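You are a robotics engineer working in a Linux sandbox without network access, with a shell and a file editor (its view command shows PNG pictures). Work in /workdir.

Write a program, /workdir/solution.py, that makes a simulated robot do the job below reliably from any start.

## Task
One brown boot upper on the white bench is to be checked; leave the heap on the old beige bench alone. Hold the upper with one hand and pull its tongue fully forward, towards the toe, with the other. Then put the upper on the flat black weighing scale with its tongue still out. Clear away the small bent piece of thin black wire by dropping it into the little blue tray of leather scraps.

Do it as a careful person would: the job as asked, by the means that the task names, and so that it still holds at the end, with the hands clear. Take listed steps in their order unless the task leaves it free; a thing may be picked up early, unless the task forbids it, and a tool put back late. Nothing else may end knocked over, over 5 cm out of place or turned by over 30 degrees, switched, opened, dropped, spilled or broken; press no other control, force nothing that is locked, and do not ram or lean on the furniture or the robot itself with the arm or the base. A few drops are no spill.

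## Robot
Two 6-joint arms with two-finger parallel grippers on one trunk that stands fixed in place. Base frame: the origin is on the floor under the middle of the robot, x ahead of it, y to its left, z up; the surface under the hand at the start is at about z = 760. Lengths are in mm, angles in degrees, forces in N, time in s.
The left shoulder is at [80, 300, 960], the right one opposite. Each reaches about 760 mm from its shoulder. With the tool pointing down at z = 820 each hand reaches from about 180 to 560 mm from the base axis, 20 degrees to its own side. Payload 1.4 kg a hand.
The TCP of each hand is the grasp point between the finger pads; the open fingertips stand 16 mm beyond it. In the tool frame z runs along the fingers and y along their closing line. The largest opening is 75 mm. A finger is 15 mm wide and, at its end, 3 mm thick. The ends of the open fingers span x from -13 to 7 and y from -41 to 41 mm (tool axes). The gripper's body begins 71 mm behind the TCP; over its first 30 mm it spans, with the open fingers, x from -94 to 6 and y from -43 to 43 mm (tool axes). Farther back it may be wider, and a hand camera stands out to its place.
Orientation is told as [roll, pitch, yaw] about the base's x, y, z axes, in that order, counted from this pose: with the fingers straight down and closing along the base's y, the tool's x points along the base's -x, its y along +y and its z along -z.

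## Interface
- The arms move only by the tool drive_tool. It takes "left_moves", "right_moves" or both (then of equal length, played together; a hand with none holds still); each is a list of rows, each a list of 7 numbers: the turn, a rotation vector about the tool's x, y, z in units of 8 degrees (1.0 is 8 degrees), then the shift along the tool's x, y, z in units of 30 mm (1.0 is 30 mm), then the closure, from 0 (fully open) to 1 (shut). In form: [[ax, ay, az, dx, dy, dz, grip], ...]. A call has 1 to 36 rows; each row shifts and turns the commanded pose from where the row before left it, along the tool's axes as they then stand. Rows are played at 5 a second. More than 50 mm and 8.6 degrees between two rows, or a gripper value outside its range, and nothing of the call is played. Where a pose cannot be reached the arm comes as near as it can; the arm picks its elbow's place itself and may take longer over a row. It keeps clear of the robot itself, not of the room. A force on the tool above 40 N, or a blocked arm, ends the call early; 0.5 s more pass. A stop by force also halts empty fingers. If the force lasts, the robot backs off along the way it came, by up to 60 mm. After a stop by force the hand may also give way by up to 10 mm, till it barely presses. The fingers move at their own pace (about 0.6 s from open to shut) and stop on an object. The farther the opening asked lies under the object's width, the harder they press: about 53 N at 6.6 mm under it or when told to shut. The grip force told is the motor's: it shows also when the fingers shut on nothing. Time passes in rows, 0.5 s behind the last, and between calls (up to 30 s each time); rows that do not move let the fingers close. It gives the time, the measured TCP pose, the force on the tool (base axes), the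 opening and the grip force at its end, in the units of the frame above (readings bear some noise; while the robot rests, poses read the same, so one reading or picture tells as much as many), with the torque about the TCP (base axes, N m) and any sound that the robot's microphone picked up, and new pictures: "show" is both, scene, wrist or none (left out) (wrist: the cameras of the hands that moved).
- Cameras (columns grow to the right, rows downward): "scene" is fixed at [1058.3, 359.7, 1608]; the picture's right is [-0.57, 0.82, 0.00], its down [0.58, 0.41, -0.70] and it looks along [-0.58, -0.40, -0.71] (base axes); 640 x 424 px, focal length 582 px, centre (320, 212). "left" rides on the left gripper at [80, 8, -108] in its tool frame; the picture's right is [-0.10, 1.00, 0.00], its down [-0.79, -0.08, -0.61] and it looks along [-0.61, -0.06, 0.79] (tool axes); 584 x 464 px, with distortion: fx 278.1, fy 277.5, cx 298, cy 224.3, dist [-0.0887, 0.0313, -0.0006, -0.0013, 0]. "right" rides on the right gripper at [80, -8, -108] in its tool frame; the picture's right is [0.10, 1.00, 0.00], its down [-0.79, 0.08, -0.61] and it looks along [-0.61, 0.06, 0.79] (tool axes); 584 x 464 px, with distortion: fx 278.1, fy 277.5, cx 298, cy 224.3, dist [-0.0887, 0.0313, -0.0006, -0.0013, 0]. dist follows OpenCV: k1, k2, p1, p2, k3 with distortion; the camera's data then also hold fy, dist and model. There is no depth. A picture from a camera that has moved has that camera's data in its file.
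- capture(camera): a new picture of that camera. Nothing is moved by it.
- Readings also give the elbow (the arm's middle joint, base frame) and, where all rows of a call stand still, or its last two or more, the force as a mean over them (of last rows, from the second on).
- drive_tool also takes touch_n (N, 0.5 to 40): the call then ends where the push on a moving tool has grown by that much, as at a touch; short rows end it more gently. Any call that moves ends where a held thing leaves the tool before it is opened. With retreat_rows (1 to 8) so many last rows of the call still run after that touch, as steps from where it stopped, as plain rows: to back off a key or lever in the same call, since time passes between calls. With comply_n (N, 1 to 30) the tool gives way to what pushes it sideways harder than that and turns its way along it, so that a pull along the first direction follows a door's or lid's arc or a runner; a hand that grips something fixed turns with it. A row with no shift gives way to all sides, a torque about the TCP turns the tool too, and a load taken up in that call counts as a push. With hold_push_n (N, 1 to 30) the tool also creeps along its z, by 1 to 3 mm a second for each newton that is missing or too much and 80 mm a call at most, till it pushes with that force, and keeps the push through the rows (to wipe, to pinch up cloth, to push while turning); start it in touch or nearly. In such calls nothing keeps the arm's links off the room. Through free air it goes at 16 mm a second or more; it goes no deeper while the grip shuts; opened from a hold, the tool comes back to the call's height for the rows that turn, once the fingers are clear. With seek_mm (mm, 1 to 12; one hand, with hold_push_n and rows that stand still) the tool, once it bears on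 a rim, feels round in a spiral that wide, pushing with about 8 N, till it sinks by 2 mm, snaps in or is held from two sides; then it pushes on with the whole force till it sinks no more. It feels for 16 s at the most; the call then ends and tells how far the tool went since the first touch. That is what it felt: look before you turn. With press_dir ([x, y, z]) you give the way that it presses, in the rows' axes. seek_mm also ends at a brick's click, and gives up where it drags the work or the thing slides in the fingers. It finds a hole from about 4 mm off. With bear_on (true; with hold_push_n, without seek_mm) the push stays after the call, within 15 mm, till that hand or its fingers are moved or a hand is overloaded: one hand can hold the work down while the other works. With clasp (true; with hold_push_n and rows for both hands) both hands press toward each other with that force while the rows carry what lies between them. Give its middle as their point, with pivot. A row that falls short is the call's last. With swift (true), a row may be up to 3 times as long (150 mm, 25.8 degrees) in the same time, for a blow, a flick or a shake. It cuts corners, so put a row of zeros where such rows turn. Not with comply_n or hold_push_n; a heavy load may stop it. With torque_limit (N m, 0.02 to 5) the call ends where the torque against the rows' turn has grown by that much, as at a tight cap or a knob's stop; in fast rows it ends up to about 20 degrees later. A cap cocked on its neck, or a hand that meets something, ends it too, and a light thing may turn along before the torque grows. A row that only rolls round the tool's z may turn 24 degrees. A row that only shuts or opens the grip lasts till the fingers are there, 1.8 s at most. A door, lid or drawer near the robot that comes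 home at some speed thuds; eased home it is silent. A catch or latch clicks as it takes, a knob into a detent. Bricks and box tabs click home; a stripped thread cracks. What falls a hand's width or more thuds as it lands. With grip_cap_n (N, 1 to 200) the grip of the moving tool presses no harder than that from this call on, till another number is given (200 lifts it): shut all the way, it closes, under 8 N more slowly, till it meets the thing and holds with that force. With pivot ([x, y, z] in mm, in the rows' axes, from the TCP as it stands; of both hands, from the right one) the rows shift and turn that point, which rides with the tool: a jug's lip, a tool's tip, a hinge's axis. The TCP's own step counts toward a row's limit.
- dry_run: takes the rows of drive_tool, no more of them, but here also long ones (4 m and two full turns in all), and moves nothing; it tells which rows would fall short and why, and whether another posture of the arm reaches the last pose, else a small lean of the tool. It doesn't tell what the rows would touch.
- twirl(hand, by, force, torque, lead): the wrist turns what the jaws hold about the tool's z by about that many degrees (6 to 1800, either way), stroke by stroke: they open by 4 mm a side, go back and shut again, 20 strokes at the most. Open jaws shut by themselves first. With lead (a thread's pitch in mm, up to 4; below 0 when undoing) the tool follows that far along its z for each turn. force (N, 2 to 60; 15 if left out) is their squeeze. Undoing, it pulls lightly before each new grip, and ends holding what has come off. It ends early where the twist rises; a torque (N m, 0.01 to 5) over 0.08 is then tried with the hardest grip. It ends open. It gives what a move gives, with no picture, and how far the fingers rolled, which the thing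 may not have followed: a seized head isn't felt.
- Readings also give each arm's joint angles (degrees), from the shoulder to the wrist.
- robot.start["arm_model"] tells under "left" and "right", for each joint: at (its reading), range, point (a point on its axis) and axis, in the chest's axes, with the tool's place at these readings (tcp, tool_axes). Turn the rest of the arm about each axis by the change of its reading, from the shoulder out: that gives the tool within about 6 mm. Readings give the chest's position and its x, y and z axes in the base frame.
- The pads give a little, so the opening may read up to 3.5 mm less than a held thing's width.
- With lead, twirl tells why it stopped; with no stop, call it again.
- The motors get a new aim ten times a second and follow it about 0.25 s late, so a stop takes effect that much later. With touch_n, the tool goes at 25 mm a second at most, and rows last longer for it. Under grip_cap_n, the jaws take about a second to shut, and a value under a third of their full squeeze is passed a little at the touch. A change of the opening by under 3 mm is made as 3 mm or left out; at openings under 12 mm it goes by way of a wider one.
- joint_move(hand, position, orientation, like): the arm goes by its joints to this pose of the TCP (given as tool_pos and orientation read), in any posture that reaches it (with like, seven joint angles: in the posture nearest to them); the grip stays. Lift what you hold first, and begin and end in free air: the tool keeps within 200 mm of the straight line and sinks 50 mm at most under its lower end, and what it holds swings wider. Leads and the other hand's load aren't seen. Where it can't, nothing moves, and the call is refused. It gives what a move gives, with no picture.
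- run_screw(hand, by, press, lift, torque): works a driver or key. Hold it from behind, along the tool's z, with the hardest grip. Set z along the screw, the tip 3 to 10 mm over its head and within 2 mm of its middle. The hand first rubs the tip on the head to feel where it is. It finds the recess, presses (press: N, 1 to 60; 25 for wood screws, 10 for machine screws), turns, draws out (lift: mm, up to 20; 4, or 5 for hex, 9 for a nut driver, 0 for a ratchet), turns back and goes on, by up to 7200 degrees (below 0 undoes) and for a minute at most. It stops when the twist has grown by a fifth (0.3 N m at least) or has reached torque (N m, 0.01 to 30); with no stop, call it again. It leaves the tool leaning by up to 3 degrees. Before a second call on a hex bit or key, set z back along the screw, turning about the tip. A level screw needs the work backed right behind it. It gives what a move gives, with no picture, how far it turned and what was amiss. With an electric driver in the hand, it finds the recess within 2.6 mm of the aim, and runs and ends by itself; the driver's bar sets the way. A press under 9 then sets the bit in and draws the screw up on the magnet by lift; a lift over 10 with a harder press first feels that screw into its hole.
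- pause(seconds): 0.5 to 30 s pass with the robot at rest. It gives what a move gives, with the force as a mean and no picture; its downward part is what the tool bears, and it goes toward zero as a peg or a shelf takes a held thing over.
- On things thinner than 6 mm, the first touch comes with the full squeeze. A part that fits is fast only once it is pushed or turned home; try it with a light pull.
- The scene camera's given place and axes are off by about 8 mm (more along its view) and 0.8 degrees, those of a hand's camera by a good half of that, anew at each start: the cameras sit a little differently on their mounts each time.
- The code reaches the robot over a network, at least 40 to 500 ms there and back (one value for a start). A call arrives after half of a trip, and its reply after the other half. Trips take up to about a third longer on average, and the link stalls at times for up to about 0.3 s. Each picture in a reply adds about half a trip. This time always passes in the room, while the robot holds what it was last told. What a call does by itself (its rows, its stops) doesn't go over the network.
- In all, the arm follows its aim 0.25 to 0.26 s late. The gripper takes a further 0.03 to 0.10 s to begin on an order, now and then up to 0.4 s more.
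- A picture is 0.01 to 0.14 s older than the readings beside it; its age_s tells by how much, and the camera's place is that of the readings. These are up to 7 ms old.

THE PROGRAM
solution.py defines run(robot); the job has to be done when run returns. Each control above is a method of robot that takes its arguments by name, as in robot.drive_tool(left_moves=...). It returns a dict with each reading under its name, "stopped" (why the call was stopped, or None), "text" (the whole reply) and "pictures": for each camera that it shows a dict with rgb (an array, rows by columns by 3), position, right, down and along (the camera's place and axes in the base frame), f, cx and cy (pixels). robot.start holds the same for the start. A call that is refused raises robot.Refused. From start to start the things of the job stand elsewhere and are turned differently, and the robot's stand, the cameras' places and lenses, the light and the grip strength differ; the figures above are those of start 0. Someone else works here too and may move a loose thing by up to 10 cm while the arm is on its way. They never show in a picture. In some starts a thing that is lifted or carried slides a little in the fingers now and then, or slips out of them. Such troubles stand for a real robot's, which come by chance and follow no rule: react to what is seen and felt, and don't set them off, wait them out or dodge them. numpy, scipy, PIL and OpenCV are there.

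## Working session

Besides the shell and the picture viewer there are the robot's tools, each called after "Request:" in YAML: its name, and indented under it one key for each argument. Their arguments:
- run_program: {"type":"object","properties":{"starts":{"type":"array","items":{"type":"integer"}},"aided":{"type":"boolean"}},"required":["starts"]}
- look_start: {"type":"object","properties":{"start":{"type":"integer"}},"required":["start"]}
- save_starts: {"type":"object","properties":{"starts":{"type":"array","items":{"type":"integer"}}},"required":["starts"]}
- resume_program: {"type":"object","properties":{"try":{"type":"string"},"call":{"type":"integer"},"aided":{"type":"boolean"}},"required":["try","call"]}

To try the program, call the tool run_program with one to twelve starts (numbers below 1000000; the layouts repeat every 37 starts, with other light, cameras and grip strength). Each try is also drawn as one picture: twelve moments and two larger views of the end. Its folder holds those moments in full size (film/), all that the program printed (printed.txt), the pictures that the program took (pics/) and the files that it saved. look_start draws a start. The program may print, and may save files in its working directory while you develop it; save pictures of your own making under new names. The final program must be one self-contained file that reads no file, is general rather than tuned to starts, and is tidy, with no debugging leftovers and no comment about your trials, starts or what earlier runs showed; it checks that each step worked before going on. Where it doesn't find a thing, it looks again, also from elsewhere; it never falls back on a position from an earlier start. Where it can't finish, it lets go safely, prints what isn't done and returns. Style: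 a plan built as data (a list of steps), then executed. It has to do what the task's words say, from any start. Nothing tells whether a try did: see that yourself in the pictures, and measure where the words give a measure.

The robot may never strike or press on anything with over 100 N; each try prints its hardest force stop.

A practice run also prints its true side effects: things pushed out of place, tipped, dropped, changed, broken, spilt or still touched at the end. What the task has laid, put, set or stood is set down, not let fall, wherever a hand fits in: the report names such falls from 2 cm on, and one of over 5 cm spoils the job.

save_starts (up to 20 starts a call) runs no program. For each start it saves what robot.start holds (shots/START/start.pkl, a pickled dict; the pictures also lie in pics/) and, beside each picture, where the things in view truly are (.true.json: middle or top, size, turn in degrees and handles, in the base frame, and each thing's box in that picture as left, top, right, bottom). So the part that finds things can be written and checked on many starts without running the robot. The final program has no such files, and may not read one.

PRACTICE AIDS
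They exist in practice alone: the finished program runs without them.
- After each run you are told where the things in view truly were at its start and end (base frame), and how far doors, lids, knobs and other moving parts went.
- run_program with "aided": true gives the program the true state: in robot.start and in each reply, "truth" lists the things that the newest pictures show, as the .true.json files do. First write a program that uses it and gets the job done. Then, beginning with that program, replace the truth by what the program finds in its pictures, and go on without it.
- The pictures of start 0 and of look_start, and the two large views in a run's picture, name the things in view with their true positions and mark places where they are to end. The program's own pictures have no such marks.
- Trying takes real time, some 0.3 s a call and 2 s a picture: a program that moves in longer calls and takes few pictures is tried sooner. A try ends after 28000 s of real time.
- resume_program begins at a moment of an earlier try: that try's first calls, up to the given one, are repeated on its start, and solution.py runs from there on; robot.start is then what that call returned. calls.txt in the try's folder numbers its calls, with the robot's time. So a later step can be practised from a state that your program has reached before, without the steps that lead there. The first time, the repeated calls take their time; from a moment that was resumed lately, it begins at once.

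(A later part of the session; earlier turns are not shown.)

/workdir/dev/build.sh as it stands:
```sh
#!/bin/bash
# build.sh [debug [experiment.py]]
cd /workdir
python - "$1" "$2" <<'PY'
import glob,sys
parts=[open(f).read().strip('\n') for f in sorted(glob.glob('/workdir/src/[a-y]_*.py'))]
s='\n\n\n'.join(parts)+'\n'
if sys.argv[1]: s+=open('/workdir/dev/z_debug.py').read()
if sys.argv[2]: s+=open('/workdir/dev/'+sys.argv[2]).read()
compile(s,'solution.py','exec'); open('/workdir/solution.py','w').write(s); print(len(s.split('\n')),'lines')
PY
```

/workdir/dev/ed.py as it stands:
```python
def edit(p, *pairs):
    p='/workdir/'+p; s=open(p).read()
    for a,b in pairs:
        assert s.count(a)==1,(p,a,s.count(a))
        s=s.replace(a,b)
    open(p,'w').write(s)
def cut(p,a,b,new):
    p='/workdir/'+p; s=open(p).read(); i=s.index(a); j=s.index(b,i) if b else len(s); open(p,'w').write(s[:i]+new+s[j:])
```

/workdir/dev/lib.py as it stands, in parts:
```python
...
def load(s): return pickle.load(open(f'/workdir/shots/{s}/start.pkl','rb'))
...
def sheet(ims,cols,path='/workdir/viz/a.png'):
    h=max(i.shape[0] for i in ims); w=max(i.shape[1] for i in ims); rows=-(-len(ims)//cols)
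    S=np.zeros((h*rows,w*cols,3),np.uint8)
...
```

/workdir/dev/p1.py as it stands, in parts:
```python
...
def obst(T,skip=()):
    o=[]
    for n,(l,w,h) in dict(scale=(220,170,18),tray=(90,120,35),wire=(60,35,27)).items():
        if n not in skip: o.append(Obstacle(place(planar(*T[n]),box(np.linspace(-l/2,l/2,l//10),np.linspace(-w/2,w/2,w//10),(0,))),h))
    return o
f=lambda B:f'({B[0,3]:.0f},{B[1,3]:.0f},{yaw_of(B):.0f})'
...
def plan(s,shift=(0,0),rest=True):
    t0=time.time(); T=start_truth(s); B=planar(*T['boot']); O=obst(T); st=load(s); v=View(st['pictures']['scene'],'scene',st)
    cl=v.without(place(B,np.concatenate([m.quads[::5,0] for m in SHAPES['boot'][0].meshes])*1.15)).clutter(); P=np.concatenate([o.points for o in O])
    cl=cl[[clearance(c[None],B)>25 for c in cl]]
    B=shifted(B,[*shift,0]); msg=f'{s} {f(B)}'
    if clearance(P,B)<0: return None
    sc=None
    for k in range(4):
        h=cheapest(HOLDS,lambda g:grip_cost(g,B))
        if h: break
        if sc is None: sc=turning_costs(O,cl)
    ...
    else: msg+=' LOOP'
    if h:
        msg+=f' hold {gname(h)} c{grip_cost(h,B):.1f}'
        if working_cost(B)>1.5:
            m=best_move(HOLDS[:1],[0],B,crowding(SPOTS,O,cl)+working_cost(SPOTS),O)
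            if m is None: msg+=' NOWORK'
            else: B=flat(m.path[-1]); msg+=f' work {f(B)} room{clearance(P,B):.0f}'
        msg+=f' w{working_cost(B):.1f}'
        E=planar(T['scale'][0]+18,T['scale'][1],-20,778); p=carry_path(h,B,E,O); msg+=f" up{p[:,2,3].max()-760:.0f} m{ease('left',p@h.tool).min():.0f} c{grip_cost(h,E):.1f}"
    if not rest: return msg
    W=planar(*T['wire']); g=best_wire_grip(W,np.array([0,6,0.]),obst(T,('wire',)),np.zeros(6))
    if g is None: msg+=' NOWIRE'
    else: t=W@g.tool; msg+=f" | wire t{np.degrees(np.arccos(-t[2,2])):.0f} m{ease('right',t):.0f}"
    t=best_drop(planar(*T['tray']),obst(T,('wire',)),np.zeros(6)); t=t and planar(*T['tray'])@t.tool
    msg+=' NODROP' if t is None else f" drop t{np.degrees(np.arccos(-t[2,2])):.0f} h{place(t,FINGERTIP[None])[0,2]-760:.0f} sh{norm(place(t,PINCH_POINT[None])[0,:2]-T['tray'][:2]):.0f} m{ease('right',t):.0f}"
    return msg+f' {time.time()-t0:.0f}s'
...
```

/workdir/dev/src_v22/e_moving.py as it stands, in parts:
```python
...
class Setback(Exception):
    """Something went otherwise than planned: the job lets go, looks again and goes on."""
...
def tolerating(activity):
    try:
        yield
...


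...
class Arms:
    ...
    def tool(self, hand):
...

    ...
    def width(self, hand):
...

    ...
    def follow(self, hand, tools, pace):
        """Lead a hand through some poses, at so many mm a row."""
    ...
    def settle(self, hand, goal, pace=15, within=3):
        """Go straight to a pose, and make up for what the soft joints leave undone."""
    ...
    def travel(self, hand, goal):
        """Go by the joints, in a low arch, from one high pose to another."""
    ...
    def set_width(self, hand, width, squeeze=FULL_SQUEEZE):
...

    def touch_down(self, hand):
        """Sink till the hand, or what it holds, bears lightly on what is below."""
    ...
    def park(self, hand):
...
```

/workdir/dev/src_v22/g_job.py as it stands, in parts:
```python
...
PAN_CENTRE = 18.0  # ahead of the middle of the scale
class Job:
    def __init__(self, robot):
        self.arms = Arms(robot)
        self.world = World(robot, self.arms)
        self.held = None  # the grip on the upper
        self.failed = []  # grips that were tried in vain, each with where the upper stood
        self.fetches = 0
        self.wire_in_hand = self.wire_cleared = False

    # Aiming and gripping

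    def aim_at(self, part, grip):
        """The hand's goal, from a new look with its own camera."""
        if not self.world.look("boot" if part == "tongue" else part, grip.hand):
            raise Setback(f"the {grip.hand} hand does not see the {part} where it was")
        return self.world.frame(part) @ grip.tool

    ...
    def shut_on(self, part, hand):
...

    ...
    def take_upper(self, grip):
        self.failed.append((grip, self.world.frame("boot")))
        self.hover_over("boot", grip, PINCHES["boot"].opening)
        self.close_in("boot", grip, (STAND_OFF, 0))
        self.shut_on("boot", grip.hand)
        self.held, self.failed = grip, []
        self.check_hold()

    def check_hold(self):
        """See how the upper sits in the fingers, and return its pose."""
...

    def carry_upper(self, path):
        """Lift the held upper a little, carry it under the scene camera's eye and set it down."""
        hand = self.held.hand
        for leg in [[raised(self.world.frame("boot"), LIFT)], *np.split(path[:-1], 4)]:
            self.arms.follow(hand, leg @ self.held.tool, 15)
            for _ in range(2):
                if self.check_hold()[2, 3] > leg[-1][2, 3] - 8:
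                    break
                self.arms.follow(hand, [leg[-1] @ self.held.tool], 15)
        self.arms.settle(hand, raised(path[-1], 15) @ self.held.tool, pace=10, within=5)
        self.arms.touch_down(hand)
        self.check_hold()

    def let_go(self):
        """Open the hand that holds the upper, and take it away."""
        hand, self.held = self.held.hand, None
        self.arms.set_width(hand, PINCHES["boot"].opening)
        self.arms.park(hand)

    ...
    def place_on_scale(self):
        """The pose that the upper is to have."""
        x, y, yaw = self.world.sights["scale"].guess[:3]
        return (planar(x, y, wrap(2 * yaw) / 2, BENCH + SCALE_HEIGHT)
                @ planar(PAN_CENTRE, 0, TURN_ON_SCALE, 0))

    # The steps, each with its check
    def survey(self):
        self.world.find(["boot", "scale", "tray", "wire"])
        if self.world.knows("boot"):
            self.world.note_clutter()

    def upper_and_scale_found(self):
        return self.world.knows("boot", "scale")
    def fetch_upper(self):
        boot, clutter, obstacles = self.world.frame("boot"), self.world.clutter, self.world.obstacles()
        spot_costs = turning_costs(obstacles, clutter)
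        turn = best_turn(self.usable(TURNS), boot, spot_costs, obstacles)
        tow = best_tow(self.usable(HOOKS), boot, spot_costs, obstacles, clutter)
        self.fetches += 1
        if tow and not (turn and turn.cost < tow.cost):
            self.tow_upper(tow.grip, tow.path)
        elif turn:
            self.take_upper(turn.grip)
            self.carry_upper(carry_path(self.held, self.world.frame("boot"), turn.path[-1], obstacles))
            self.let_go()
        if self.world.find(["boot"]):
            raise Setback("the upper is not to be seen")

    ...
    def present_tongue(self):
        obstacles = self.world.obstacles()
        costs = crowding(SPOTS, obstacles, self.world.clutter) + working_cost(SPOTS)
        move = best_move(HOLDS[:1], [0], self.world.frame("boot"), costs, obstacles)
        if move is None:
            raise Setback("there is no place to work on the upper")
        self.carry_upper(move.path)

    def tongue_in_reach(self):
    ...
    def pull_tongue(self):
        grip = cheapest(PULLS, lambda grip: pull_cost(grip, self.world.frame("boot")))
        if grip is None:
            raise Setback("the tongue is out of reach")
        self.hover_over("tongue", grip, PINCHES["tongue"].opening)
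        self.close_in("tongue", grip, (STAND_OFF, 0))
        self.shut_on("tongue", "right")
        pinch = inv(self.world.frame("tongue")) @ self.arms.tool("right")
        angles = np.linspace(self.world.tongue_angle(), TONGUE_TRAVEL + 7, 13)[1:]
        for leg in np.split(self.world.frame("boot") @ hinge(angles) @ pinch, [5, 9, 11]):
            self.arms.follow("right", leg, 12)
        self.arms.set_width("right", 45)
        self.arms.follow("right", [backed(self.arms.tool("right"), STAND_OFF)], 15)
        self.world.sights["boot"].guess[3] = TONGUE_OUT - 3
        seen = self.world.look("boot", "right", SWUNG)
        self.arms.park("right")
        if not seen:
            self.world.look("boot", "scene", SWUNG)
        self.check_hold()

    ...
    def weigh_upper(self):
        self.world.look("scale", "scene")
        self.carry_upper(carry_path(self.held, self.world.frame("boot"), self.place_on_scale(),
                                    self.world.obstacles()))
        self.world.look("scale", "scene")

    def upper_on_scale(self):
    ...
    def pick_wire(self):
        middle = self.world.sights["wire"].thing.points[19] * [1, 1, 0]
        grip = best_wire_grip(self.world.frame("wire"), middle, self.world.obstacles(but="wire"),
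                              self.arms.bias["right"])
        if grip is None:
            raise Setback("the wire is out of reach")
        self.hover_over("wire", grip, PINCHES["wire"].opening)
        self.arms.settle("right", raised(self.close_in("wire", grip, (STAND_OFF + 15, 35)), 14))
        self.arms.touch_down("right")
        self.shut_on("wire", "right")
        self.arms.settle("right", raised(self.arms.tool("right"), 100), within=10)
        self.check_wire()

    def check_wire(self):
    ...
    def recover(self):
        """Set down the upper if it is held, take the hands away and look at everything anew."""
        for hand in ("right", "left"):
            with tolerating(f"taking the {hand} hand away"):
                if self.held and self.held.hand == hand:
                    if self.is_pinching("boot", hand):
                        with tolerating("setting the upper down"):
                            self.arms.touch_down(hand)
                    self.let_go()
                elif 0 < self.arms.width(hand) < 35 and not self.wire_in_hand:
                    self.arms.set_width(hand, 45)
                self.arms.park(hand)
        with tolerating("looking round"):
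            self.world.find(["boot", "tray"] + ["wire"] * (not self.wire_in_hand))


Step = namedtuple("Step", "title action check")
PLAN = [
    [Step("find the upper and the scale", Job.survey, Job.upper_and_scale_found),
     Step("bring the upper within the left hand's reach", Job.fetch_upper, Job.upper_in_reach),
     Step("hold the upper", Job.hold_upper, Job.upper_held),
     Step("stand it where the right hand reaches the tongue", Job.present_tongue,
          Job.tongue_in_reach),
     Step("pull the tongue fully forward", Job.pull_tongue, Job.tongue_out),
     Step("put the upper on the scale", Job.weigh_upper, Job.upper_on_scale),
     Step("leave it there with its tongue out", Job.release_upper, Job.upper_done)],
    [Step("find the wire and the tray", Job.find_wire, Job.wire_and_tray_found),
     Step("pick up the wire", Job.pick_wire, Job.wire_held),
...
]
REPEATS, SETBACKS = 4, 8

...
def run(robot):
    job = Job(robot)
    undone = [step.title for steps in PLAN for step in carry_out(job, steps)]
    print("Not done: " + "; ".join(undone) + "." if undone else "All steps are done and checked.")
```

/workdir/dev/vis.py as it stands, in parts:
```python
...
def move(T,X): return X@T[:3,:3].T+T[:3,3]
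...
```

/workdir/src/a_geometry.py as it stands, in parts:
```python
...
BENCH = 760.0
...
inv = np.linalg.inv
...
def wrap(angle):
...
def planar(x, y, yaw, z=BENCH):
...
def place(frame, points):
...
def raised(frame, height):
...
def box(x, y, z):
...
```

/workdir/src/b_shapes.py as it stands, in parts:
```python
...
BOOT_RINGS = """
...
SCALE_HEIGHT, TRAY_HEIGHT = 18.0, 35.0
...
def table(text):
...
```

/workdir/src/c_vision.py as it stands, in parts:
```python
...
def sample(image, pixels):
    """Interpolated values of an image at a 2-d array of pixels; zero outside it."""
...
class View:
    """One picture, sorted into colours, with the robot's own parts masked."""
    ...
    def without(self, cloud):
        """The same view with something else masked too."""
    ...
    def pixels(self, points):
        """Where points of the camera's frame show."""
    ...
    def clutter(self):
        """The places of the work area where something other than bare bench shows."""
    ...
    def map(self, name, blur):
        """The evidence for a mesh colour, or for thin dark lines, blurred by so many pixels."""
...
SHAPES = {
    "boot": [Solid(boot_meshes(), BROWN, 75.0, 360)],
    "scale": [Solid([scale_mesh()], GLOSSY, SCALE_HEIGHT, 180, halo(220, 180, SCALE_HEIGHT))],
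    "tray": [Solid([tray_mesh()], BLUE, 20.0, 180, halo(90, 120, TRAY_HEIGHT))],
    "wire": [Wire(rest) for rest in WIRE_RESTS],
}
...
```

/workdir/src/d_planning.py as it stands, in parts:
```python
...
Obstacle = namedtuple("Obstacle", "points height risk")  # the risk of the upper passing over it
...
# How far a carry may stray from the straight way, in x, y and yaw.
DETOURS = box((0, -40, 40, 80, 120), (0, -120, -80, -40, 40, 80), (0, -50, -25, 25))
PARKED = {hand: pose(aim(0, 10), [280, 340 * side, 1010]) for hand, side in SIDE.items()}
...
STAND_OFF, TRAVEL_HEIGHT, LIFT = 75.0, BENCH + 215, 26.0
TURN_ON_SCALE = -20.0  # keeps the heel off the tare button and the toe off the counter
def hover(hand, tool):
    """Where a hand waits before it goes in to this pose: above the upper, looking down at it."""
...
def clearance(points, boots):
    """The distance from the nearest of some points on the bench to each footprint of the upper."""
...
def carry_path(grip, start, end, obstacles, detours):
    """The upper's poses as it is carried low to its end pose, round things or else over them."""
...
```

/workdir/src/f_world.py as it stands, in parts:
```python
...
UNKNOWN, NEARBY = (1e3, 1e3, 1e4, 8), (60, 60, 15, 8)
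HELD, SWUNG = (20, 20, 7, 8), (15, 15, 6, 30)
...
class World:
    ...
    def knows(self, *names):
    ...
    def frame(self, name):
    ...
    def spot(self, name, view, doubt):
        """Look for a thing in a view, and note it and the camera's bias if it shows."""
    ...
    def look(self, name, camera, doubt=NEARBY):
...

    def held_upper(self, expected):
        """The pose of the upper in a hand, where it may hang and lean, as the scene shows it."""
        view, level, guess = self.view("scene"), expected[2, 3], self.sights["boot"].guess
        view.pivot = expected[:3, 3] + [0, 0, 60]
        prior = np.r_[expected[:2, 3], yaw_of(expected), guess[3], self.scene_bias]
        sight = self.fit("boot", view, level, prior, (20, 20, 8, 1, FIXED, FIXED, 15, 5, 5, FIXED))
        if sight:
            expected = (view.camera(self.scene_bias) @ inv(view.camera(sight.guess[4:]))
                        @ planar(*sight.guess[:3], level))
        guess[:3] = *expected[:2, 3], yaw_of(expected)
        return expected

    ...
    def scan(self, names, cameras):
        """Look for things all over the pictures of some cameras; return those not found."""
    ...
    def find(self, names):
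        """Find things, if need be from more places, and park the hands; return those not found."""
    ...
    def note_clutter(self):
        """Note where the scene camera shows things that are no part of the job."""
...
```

```bash
cd /workdir/dev; python3 - <<'E'
from ed import *
edit('src/f_world.py',
('''    def held_upper(self, expected):''','''    def refresh(self):
        """Look again at the things round the upper, except one that it covers."""
        view = self.view("scene")
        for name in ("scale", "tray", "wire"):
            if self.knows(name) and clearance(self.frame(name)[None, :3, 3], self.frame("boot")) > 90:
                self.spot(name, view, NEARBY)

    def held_upper(self, expected):'''))
edit('src/g_job.py',
('''        self.held = None  # the grip on the upper
''','''        self.held = self.held_width = None  # the grip on the upper, and its width at first
'''),
('''        self.wire_in_hand = self.wire_cleared = False
''','''        self.wire_in_hand = self.wire_cleared = False
        self.wire_source = None  # the tool's pose where it took the wire
'''),
('''        if not self.world.look("boot" if part == "tongue" else part, grip.hand):
''','''        name, doubt = ("boot", HELD) if part == "tongue" else (part, NEARBY)
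        if not self.world.look(name, grip.hand, doubt):
'''),
('''        self.held, self.failed = grip, []
''','''        self.held, self.held_width, self.failed = grip, self.arms.width(grip.hand), []
'''),
('''        if self.world.knows("boot"):
            self.world.note_clutter()
''','''        if self.world.knows("boot"):
            self.world.refresh()
            self.world.note_clutter()
'''),
('''            self.carry_upper(carry_path(self.held, self.world.frame("boot"), turn.path[-1], obstacles))
''','''            self.carry_upper(turn.path[-1])
'''),
('''        self.carry_upper(move.path)
''','''        self.carry_upper(move.path[-1])
'''),
('''        self.world.look("scale", "scene")
        self.carry_upper(carry_path(self.held, self.world.frame("boot"), self.place_on_scale(),
                                    self.world.obstacles()))
        self.world.look("scale", "scene")
''','''        self.world.refresh()
        self.carry_upper(self.place_on_scale())
'''),
('''        x, y, yaw = self.world.sights["scale"].guess[:3]
        return (planar(x, y, wrap(2 * yaw) / 2, BENCH + SCALE_HEIGHT)
                @ planar(PAN_CENTRE, 0, TURN_ON_SCALE, 0))
''','''        return self.world.frame("scale") @ planar(PAN_CENTRE, 0, TURN_ON_SCALE, SCALE_HEIGHT)
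'''),
('''        self.shut_on("wire", "right")
        self.arms.settle("right", raised(self.arms.tool("right"), 100), within=10)
''','''        self.shut_on("wire", "right")
        self.wire_source = self.arms.tool("right")
        self.arms.settle("right", raised(self.wire_source, 100), within=10)
'''),
('''        self.arms.park("right")
        self.wire_cleared = bool(self.world.scan(["wire"], ("scene", "right")))
''','''        self.arms.set_width("right", 0)
        self.wire_in_hand = self.arms.width("right") > 1  # it hung on a finger
        if not self.wire_in_hand:
            self.arms.park("right")
            self.wire_cleared = bool(self.world.scan(["wire"], ("scene", "right")))
'''),
('''            self.world.find(["boot", "tray"] + ["wire"] * (not self.wire_in_hand))
''','''            self.world.find(["boot", "tray"] + ["wire"] * (not self.wire_in_hand))

    def finish(self):
        """If the wire could not be dropped into the tray, lay it down where it was."""
        if self.wire_in_hand:
            with tolerating("laying the wire down"):
                self.arms.travel("right", hover("right", self.wire_source))
                self.arms.settle("right", raised(self.wire_source, 14))
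                self.arms.touch_down("right")
            self.wire_in_hand = False
            with tolerating("letting the wire go"):
                self.arms.set_width("right", 35)
                self.arms.park("right")
'''),
('''    print("Not done''','''    job.finish()
    print("Not done'''),
('REPEATS, SETBACKS = 4, 8','REPEATS, SETBACKS = 4, 12'))
cut('src/g_job.py','    def carry_upper(','    def let_go(','''    def carry_upper(self, end):
        """Lift the held upper a little, carry it under the scene camera's eye and set it down."""
        hand, start = self.held.hand, self.world.frame("boot")
        obstacles = self.world.obstacles() + [Obstacle(self.world.clutter, 0, 1)]
        path = carry_path(self.held, start, end, obstacles, DETOURS)
        for leg in [[raised(start, LIFT)], *np.split(path[:-1], 4)]:
            self.arms.follow(hand, leg @ self.held.tool, 15)
            for _ in range(2):
                sag = leg[-1][2, 3] - self.check_hold()[2, 3]
                over_bare_bench = leg[-1][2, 3] < BENCH + LIFT + 1
                if over_bare_bench and abs(self.arms.width(hand) - self.held_width) > 1.3:
                    raise Setback("the upper slides in the fingers")
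                if sag < 8:
                    break
                self.arms.follow(hand, [leg[-1] @ self.held.tool], 15)
        self.arms.settle(hand, raised(end, 15) @ self.held.tool, pace=10, within=5)
        self.arms.touch_down(hand)
        self.check_hold()

''')
edit('dev/p1.py',
('''        if n not in skip: o.append(Obstacle(place(planar(*T[n]),box(np.linspace(-l/2,l/2,l//10),np.linspace(-w/2,w/2,w//10),(0,))),h))
''','''        if n not in skip: o.append(Obstacle(place(planar(*T[n]),box(np.linspace(-l/2,l/2,l//10),np.linspace(-w/2,w/2,w//10),(0,))),h,dict(scale=0,tray=2,wire=1)[n]))
    o.append(Obstacle(place(planar(*T['scale']),box((-94,-86,-78),(-63,-55,-47),(0,))),18,2))
'''),
('''    cl=v.without(place(B,np.concatenate([m.quads[::5,0] for m in SHAPES['boot'][0].meshes])*1.15)).clutter(); P''','''    for o in O: v=v.without(np.r_[o.points+[10,10,0],o.points-[10,10,0],o.points+[0,0,o.height]])
    cl=v.without(place(B,np.concatenate([m.quads[::5,0] for m in SHAPES['boot'][0].meshes])*1.15)).clutter(); P'''),
('''p=carry_path(h,B,E,O); msg+=f" up''','''p0=carry_path(h,B,E,O,DETOURS[:1]); p=carry_path(h,B,E,O+[Obstacle(cl,0,1)],DETOURS); msg+=f" btn{(clearance(O[-1].points,p0)<0).sum()}>{(clearance(O[-1].points,p)<0).sum()} cl{clearance(cl,p0).min():.0f}>{clearance(cl,p).min():.0f} via{f(p[7])} up'''))
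E
export OMP_NUM_THREADS=1 OPENBLAS_NUM_THREADS=1; time python3 p1.py
```

```text
0 (667,-35,11) hold l+62 c2.4 work (580,-60,-50) room58 w0.0 btn5>0 cl-52>-55 via(601,176,-10) up44 m22 c0.0 | wire t10 m23 drop t55 h42 sh6 m1 1s
1 (498,23,-171) tow r0 c0.0 (399,-63,-150) room81/157 turn r+-31 c0.0 up26 (400,-60,-80) c0.0 room101/126 hold l+58 c0.0 w0.0 btn7>3 cl-27>12 via(600,-14,-25) up44 m33 c0.0 | wire t30 m7 drop t75 h96 sh6 m-3 3s
2 (571,49,-2) hold l+58 c0.0 work (440,-140,-30) room50 w0.0 btn6>0 cl26>29 via(599,141,-25) up53 m33 c0.0 | wire t30 m12 drop t80 h102 sh12 m-2 1s
3 (724,-94,-175) tow r7 c0.3 (414,-27,168) room26/39 turn r+-31 c0.0 up26 (400,-80,-70) c0.0 room54/81 hold l+58 c0.0 w0.0 btn8>4 cl58>58 via(455,-87,-45) up44 m49 c0.0 | wire t40 m11 drop t60 h54 sh6 m-1 1s
4 (516,48,-171) tow l0 c0.0 (465,68,178) room54/18 turn l+-31 c1.3 up26 (420,40,-120) c1.0 room38/18 turn l+25 c0.7 up53 (480,60,-30) c0.0 room55/43 hold l+58 c0.0 w0.0 btn9>0 cl33>33 via(619,222,-25) up44 m35 c0.0 | wire t20 m23 drop t55 h42 sh0 m10 2s
5 (596,17,0) hold l+58 c0.0 work (600,0,-50) room48 w0.1 btn0>0 clinf>inf via(510,166,-35) up44 m13 c0.1 | wire t20 m17 drop t30 h42 sh0 m34 1s
6 (494,79,-13) hold l+58 c0.0 work (400,-120,-70) room48 w0.0 btn6>0 cl37>37 via(450,154,-95) up53 m17 c0.0 | wire t30 m21 drop t45 h42 sh0 m8 1s
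7 (664,33,3) hold l+58 c0.0 work (420,0,-20) room59 w0.0 btn9>4 cl34>34 via(502,14,5) up44 m37 c0.0 | wire t40 m9 drop t65 h66 sh6 m-3 1s
8 (568,-128,71) turn r+50 c0.0 up26 (540,-120,-40) c0.0 room79/303 hold l+58 c0.0 w0.1 btn8>0 cl70>70 via(619,59,-30) up44 m31 c0.0 | wire t10 m41 drop t65 h66 sh12 m-2 1s
9 (467,34,-1) hold l+58 c0.0 work (400,0,-20) room51 w0.0 btn9>2 cl62>62 via(605,14,5) up44 m24 c0.0 | wire t20 m10 drop t45 h42 sh0 m12 1s
10 (471,41,-2) hold l+58 c0.0 work (500,20,-30) room47 w0.0 btn7>0 cl32>32 via(499,177,-25) up44 m13 c0.1 | wire t10 m33 drop t50 h42 sh0 m9 1s
11 (688,9,15) hold l+62 c2.2 work (600,-60,-70) room42 w0.0 btn6>0 cl-28>-27 via(586,103,-70) up44 m14 c0.0 | wire t20 m30 drop t65 h66 sh6 m-1 1s
12 (494,14,5) hold l+58 c0.0 work (440,20,-20) room53 w0.0 btn9>0 cl16>16 via(509,173,-20) up44 m13 c0.1 | wire t10 m35 drop t30 h42 sh0 m24 1s
13 (543,-102,-177) tow r0 c0.0 (469,-126,-170) room62/26 turn r+-31 c0.0 up26 (440,-140,-90) c0.0 room66/33 hold l+58 c0.0 w0.0 btn9>0 cl47>68 via(617,36,-55) up44 m21 c0.0 | wire t40 m8 drop t55 h42 sh6 m1 2s
14 (661,-80,-5) hold l+62 c0.7 work (420,-40,-20) room34 w0.0 btn10>0 cl47>47 via(597,89,5) up44 m25 c0.0 | wire t20 m43 drop t30 h42 sh0 m15 1s
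15 (582,103,7) hold l+58 c0.0 work (400,120,-20) room30 w0.0 btn10>0 cl20>20 via(554,180,-20) up44 m20 c0.0 | wire t10 m11 drop t35 h42 sh0 m8 1s
16 (591,8,169) tow l0 c0.0 (415,-64,-164) room43/250 turn r--31 c0.0 up26 (400,-80,-80) c0.0 room53/236 hold l+58 c0.0 w0.0 btn9>0 cl73>73 via(483,93,-75) up44 m22 c0.0 | wire t30 m25 drop t50 h42 sh0 m8 1s
17 (681,-22,22) turn r+62 c0.0 up26 (500,-40,-30) c0.0 room51/248 hold l+58 c0.0 w0.0 btn9>0 cl12>12 via(637,125,-25) up44 m36 c0.0 | wire t20 m30 drop t80 h102 sh6 m-3 1s
18 (541,-18,179) tow l0 c0.0 (408,-53,-170) room53/89 turn r+-18 c1.2 up53 (420,-40,-40) c0.6 room37/67 hold l+58 c0.0 w0.0 btn10>0 cl-0>15 via(565,120,-30) up44 m22 c0.0 | wire t10 m41 drop t50 h42 sh0 m8 1s
19 (499,21,-8) hold l+58 c0.0 work (480,20,-30) room46 w0.0 btn9>0 cl53>50 via(656,207,-0) up44 m36 c0.0 | wire t20 m25 drop t40 h42 sh0 m11 1s
20 (583,-26,-171) tow r0 c0.0 (407,-4,176) room26/79 turn r--31 c0.9 up53 (400,40,-50) c1.7 room34/112 hold l+58 c0.0 w0.0 btn10>3 cl56>56 via(609,3,-35) up44 m31 c0.0 | wire t20 m28 drop t50 h42 sh0 m9 1s
21 (610,13,176) tow l1 c0.0 (461,-69,-159) room40/13 turn r--31 c0.8 up26 (420,-40,-80) c0.0 room47/29 hold l+58 c0.0 w0.0 btn8>4 cl36>24 via(451,-7,-75) up44 m43 c0.0 | wire t30 m20 drop t60 h54 sh6 m1 2s
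22 (524,5,-13) hold l+58 c0.0 work (480,-20,-30) room52 w0.0 btn9>0 cl13>13 via(667,122,-0) up44 m28 c0.0 | wire t30 m10 drop t60 h54 sh6 m-1 1s
23 (662,-72,-4) hold l+62 c0.6 work (540,-60,-40) room55 w0.0 btn8>0 cl81>81 via(679,114,-30) up44 m28 c0.0 | wire t40 m6 drop t80 h102 sh12 m-3 1s
24 (493,-25,168) tow l1 c0.0 (395,-31,177) room75/285 turn r+-31 c0.0 up26 (400,-20,-50) c0.6 room45/242 hold l+58 c0.0 w0.0 btn9>2 cl22>22 via(620,-4,-10) up44 m27 c0.0 | wire t20 m26 drop t65 h66 sh6 m-2 1s
25 (557,-56,170) tow r0 c0.0 (436,-106,-169) room85/107 turn r--31 c0.0 up26 (440,-100,-90) c0.0 room76/129 hold l+58 c0.0 w0.0 btn8>0 cl9>12 via(526,82,-80) up44 m19 c0.0 | wire t30 m11 drop t60 h54 sh6 m3 1s
26 (459,10,-10) hold l+58 c0.0 work (440,0,-20) room50 w0.0 btn9>0 cl62>62 via(625,134,5) up44 m36 c0.0 | wire t10 m43 drop t55 h42 sh0 m10 1s
27 (579,27,-5) hold l+58 c0.0 work (500,20,-30) room47 w0.0 btn9>0 cl69>69 via(585,180,-25) up44 m31 c0.0 | wire t10 m39 drop t35 h42 sh0 m12 1s
28 (447,38,21) hold l+58 c1.2 work (440,40,-20) room52 w0.0 btn9>0 cl-39>-48 via(615,219,5) up44 m32 c0.0 | wire t20 m31 drop t40 h42 sh0 m9 1s
29 (662,-55,-176) tow r2 c0.0 (423,-72,-176) room53/87 turn r--31 c0.0 up44 (400,-40,-70) c0.0 room41/97 hold l+58 c0.0 w0.0 btn9>4 cl31>21 via(391,-62,-95) up44 m37 c0.0 | wire t20 m15 drop t50 h42 sh0 m8 1s
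30 (594,-4,-2) hold l+58 c0.0 work (440,0,-20) room51 w0.0 btn9>0 cl44>44 via(629,134,5) up44 m35 c0.0 | wire t20 m18 drop t40 h42 sh0 m13 1s
31 (504,20,168) tow l2 c0.0 (399,-18,-173) room37/84 turn r--31 c0.2 up44 (400,20,-70) c0.5 room39/89 hold l+58 c0.0 w0.0 btn9>3 cl49>49 via(647,7,-20) up53 m24 c0.0 | wire t20 m26 drop t75 h96 sh12 m-3 1s
32 (481,-34,177) tow l0 c0.0 (416,-69,-169) room73/244 turn r--31 c0.0 up26 (400,-160,-90) c0.0 room40/222 hold l+58 c0.0 w0.2 btn6>0 cl45>36 via(545,92,-80) up53 m16 c0.0 | wire t20 m21 drop t55 h42 sh0 m8 1s
33 (599,-33,165) tow l1 c0.0 (402,-38,179) room52/109 turn r+-18 c1.0 up53 (400,-20,-30) c1.0 room46/154 hold l+58 c0.0 w0.0 btn8>2 cl-2>9 via(612,2,-0) up44 m24 c0.0 | wire t10 m39 drop t45 h42 sh0 m9 1s
34 (568,-9,178) tow l1 c0.0 (391,22,172) room38/29 turn l--18 c1.4 up44 (400,0,30) c1.1 room23/92 turn r+50 c0.0 up26 (420,0,-10) c0.0 room37/24 hold l+58 c0.0 w0.9 btn9>0 cl34>38 via(583,175,10) up44 m23 c0.0 | wire t10 m33 drop t30 h42 sh0 m34 2s
35 (562,21,-3) hold l+58 c0.0 work (440,0,-20) room51 w0.0 btn9>0 cl56>56 via(629,134,5) up44 m35 c0.0 | wire t20 m33 drop t30 h42 sh0 m17 1s
36 (462,-70,100) turn r-38 c0.0 up26 (440,-60,-20) c0.0 room108/151 hold l+58 c0.0 w0.0 btn7>0 cl45>45 via(574,120,-20) up44 m21 c0.0 | wire t20 m48 drop t55 h42 sh0 m7 1s
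real	0m36.079s
user	0m34.938s
sys	0m1.016s
```

```bash
cd /workdir/dev; export OMP_NUM_THREADS=1 OPENBLAS_NUM_THREADS=1; sed -i 's/^    if not rest: return msg/    global LAST; LAST=(p if h else None,cl,O)\n    if not rest: return msg/' p1.py; cat > p3.py <<'E'
import p1
from p1 import *
ims=[]
for s in map(int,sys.argv[1:]):
    plan(s,rest=False); p,cl,O=p1.LAST; st=load(s); v=View(st['pictures']['scene'],'scene',st)
    yy,xx=np.meshgrid(np.arange(480,-360,-2.),np.arange(950,200,-2.)); P=np.stack([xx,yy,0*xx+760],-1)
    im=sample(st['pictures']['scene']['rgb'],v.pixels(place(inv(v.frame),P.reshape(-1,3))).reshape(*xx.shape,2)).copy()
    px=lambda p:(int((480-p[1])/2),int((950-p[0])/2))
    for c in cl: cv2.circle(im,px(c),1,(255,0,0),-1)
    ring=table(BOOT_RINGS)[:24]*[1.04,1.1,0]
    for k in (0,3,6,9,12,16): cv2.polylines(im,[np.array([px(q) for q in place(p[k],ring)])],True,(0,255,0) if k<16 else (255,255,0))
    cv2.putText(im,str(s),(380,360),0,.7,(255,255,0),2); ims.append(im)
sheet(ims,4)
E
python3 p3.py 0 4 11 19 28 22 31 1 6 17 23 18
```

```text
(no output)
```

View /workdir/viz/a.png

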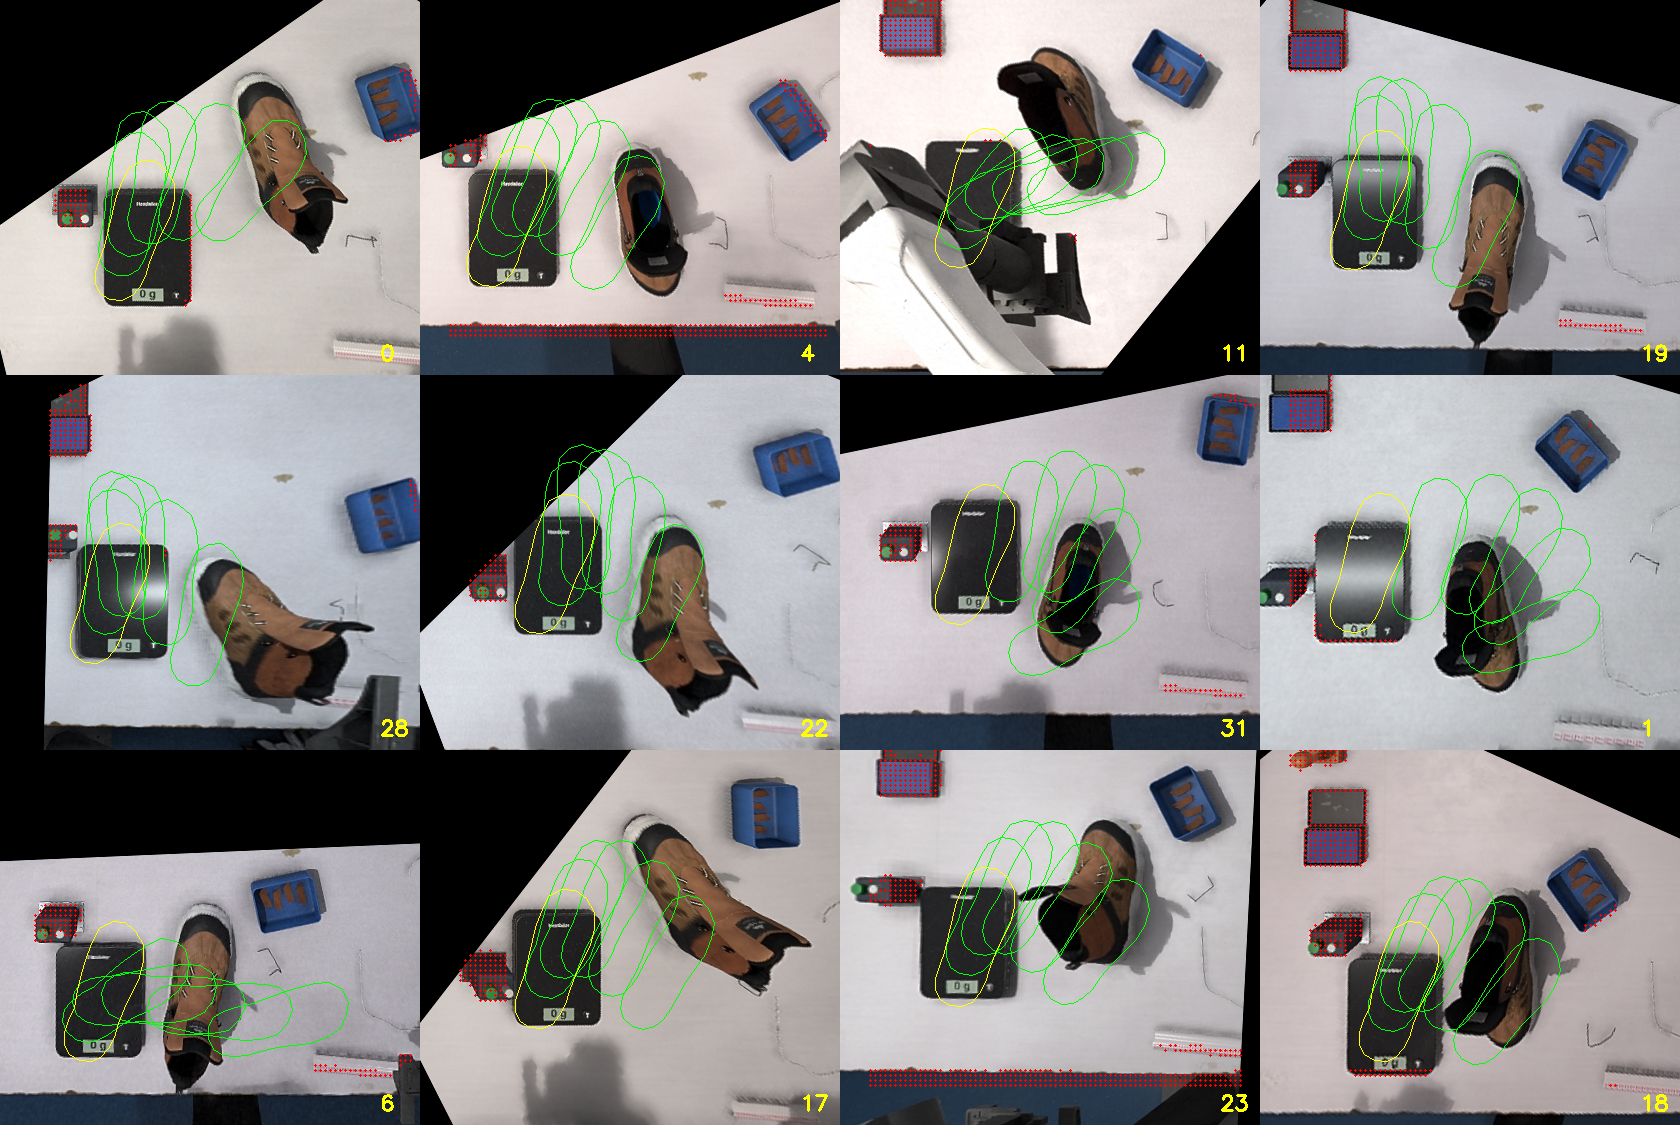

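```bash
cd /workdir/dev; python3 - <<'E'
from ed import *
edit('src/d_planning.py',('(0, -120, -80, -40, 40, 80)','(0, -120, -80, -40, 30)'))
E
./build.sh debug
```

```text
1647 lines
```

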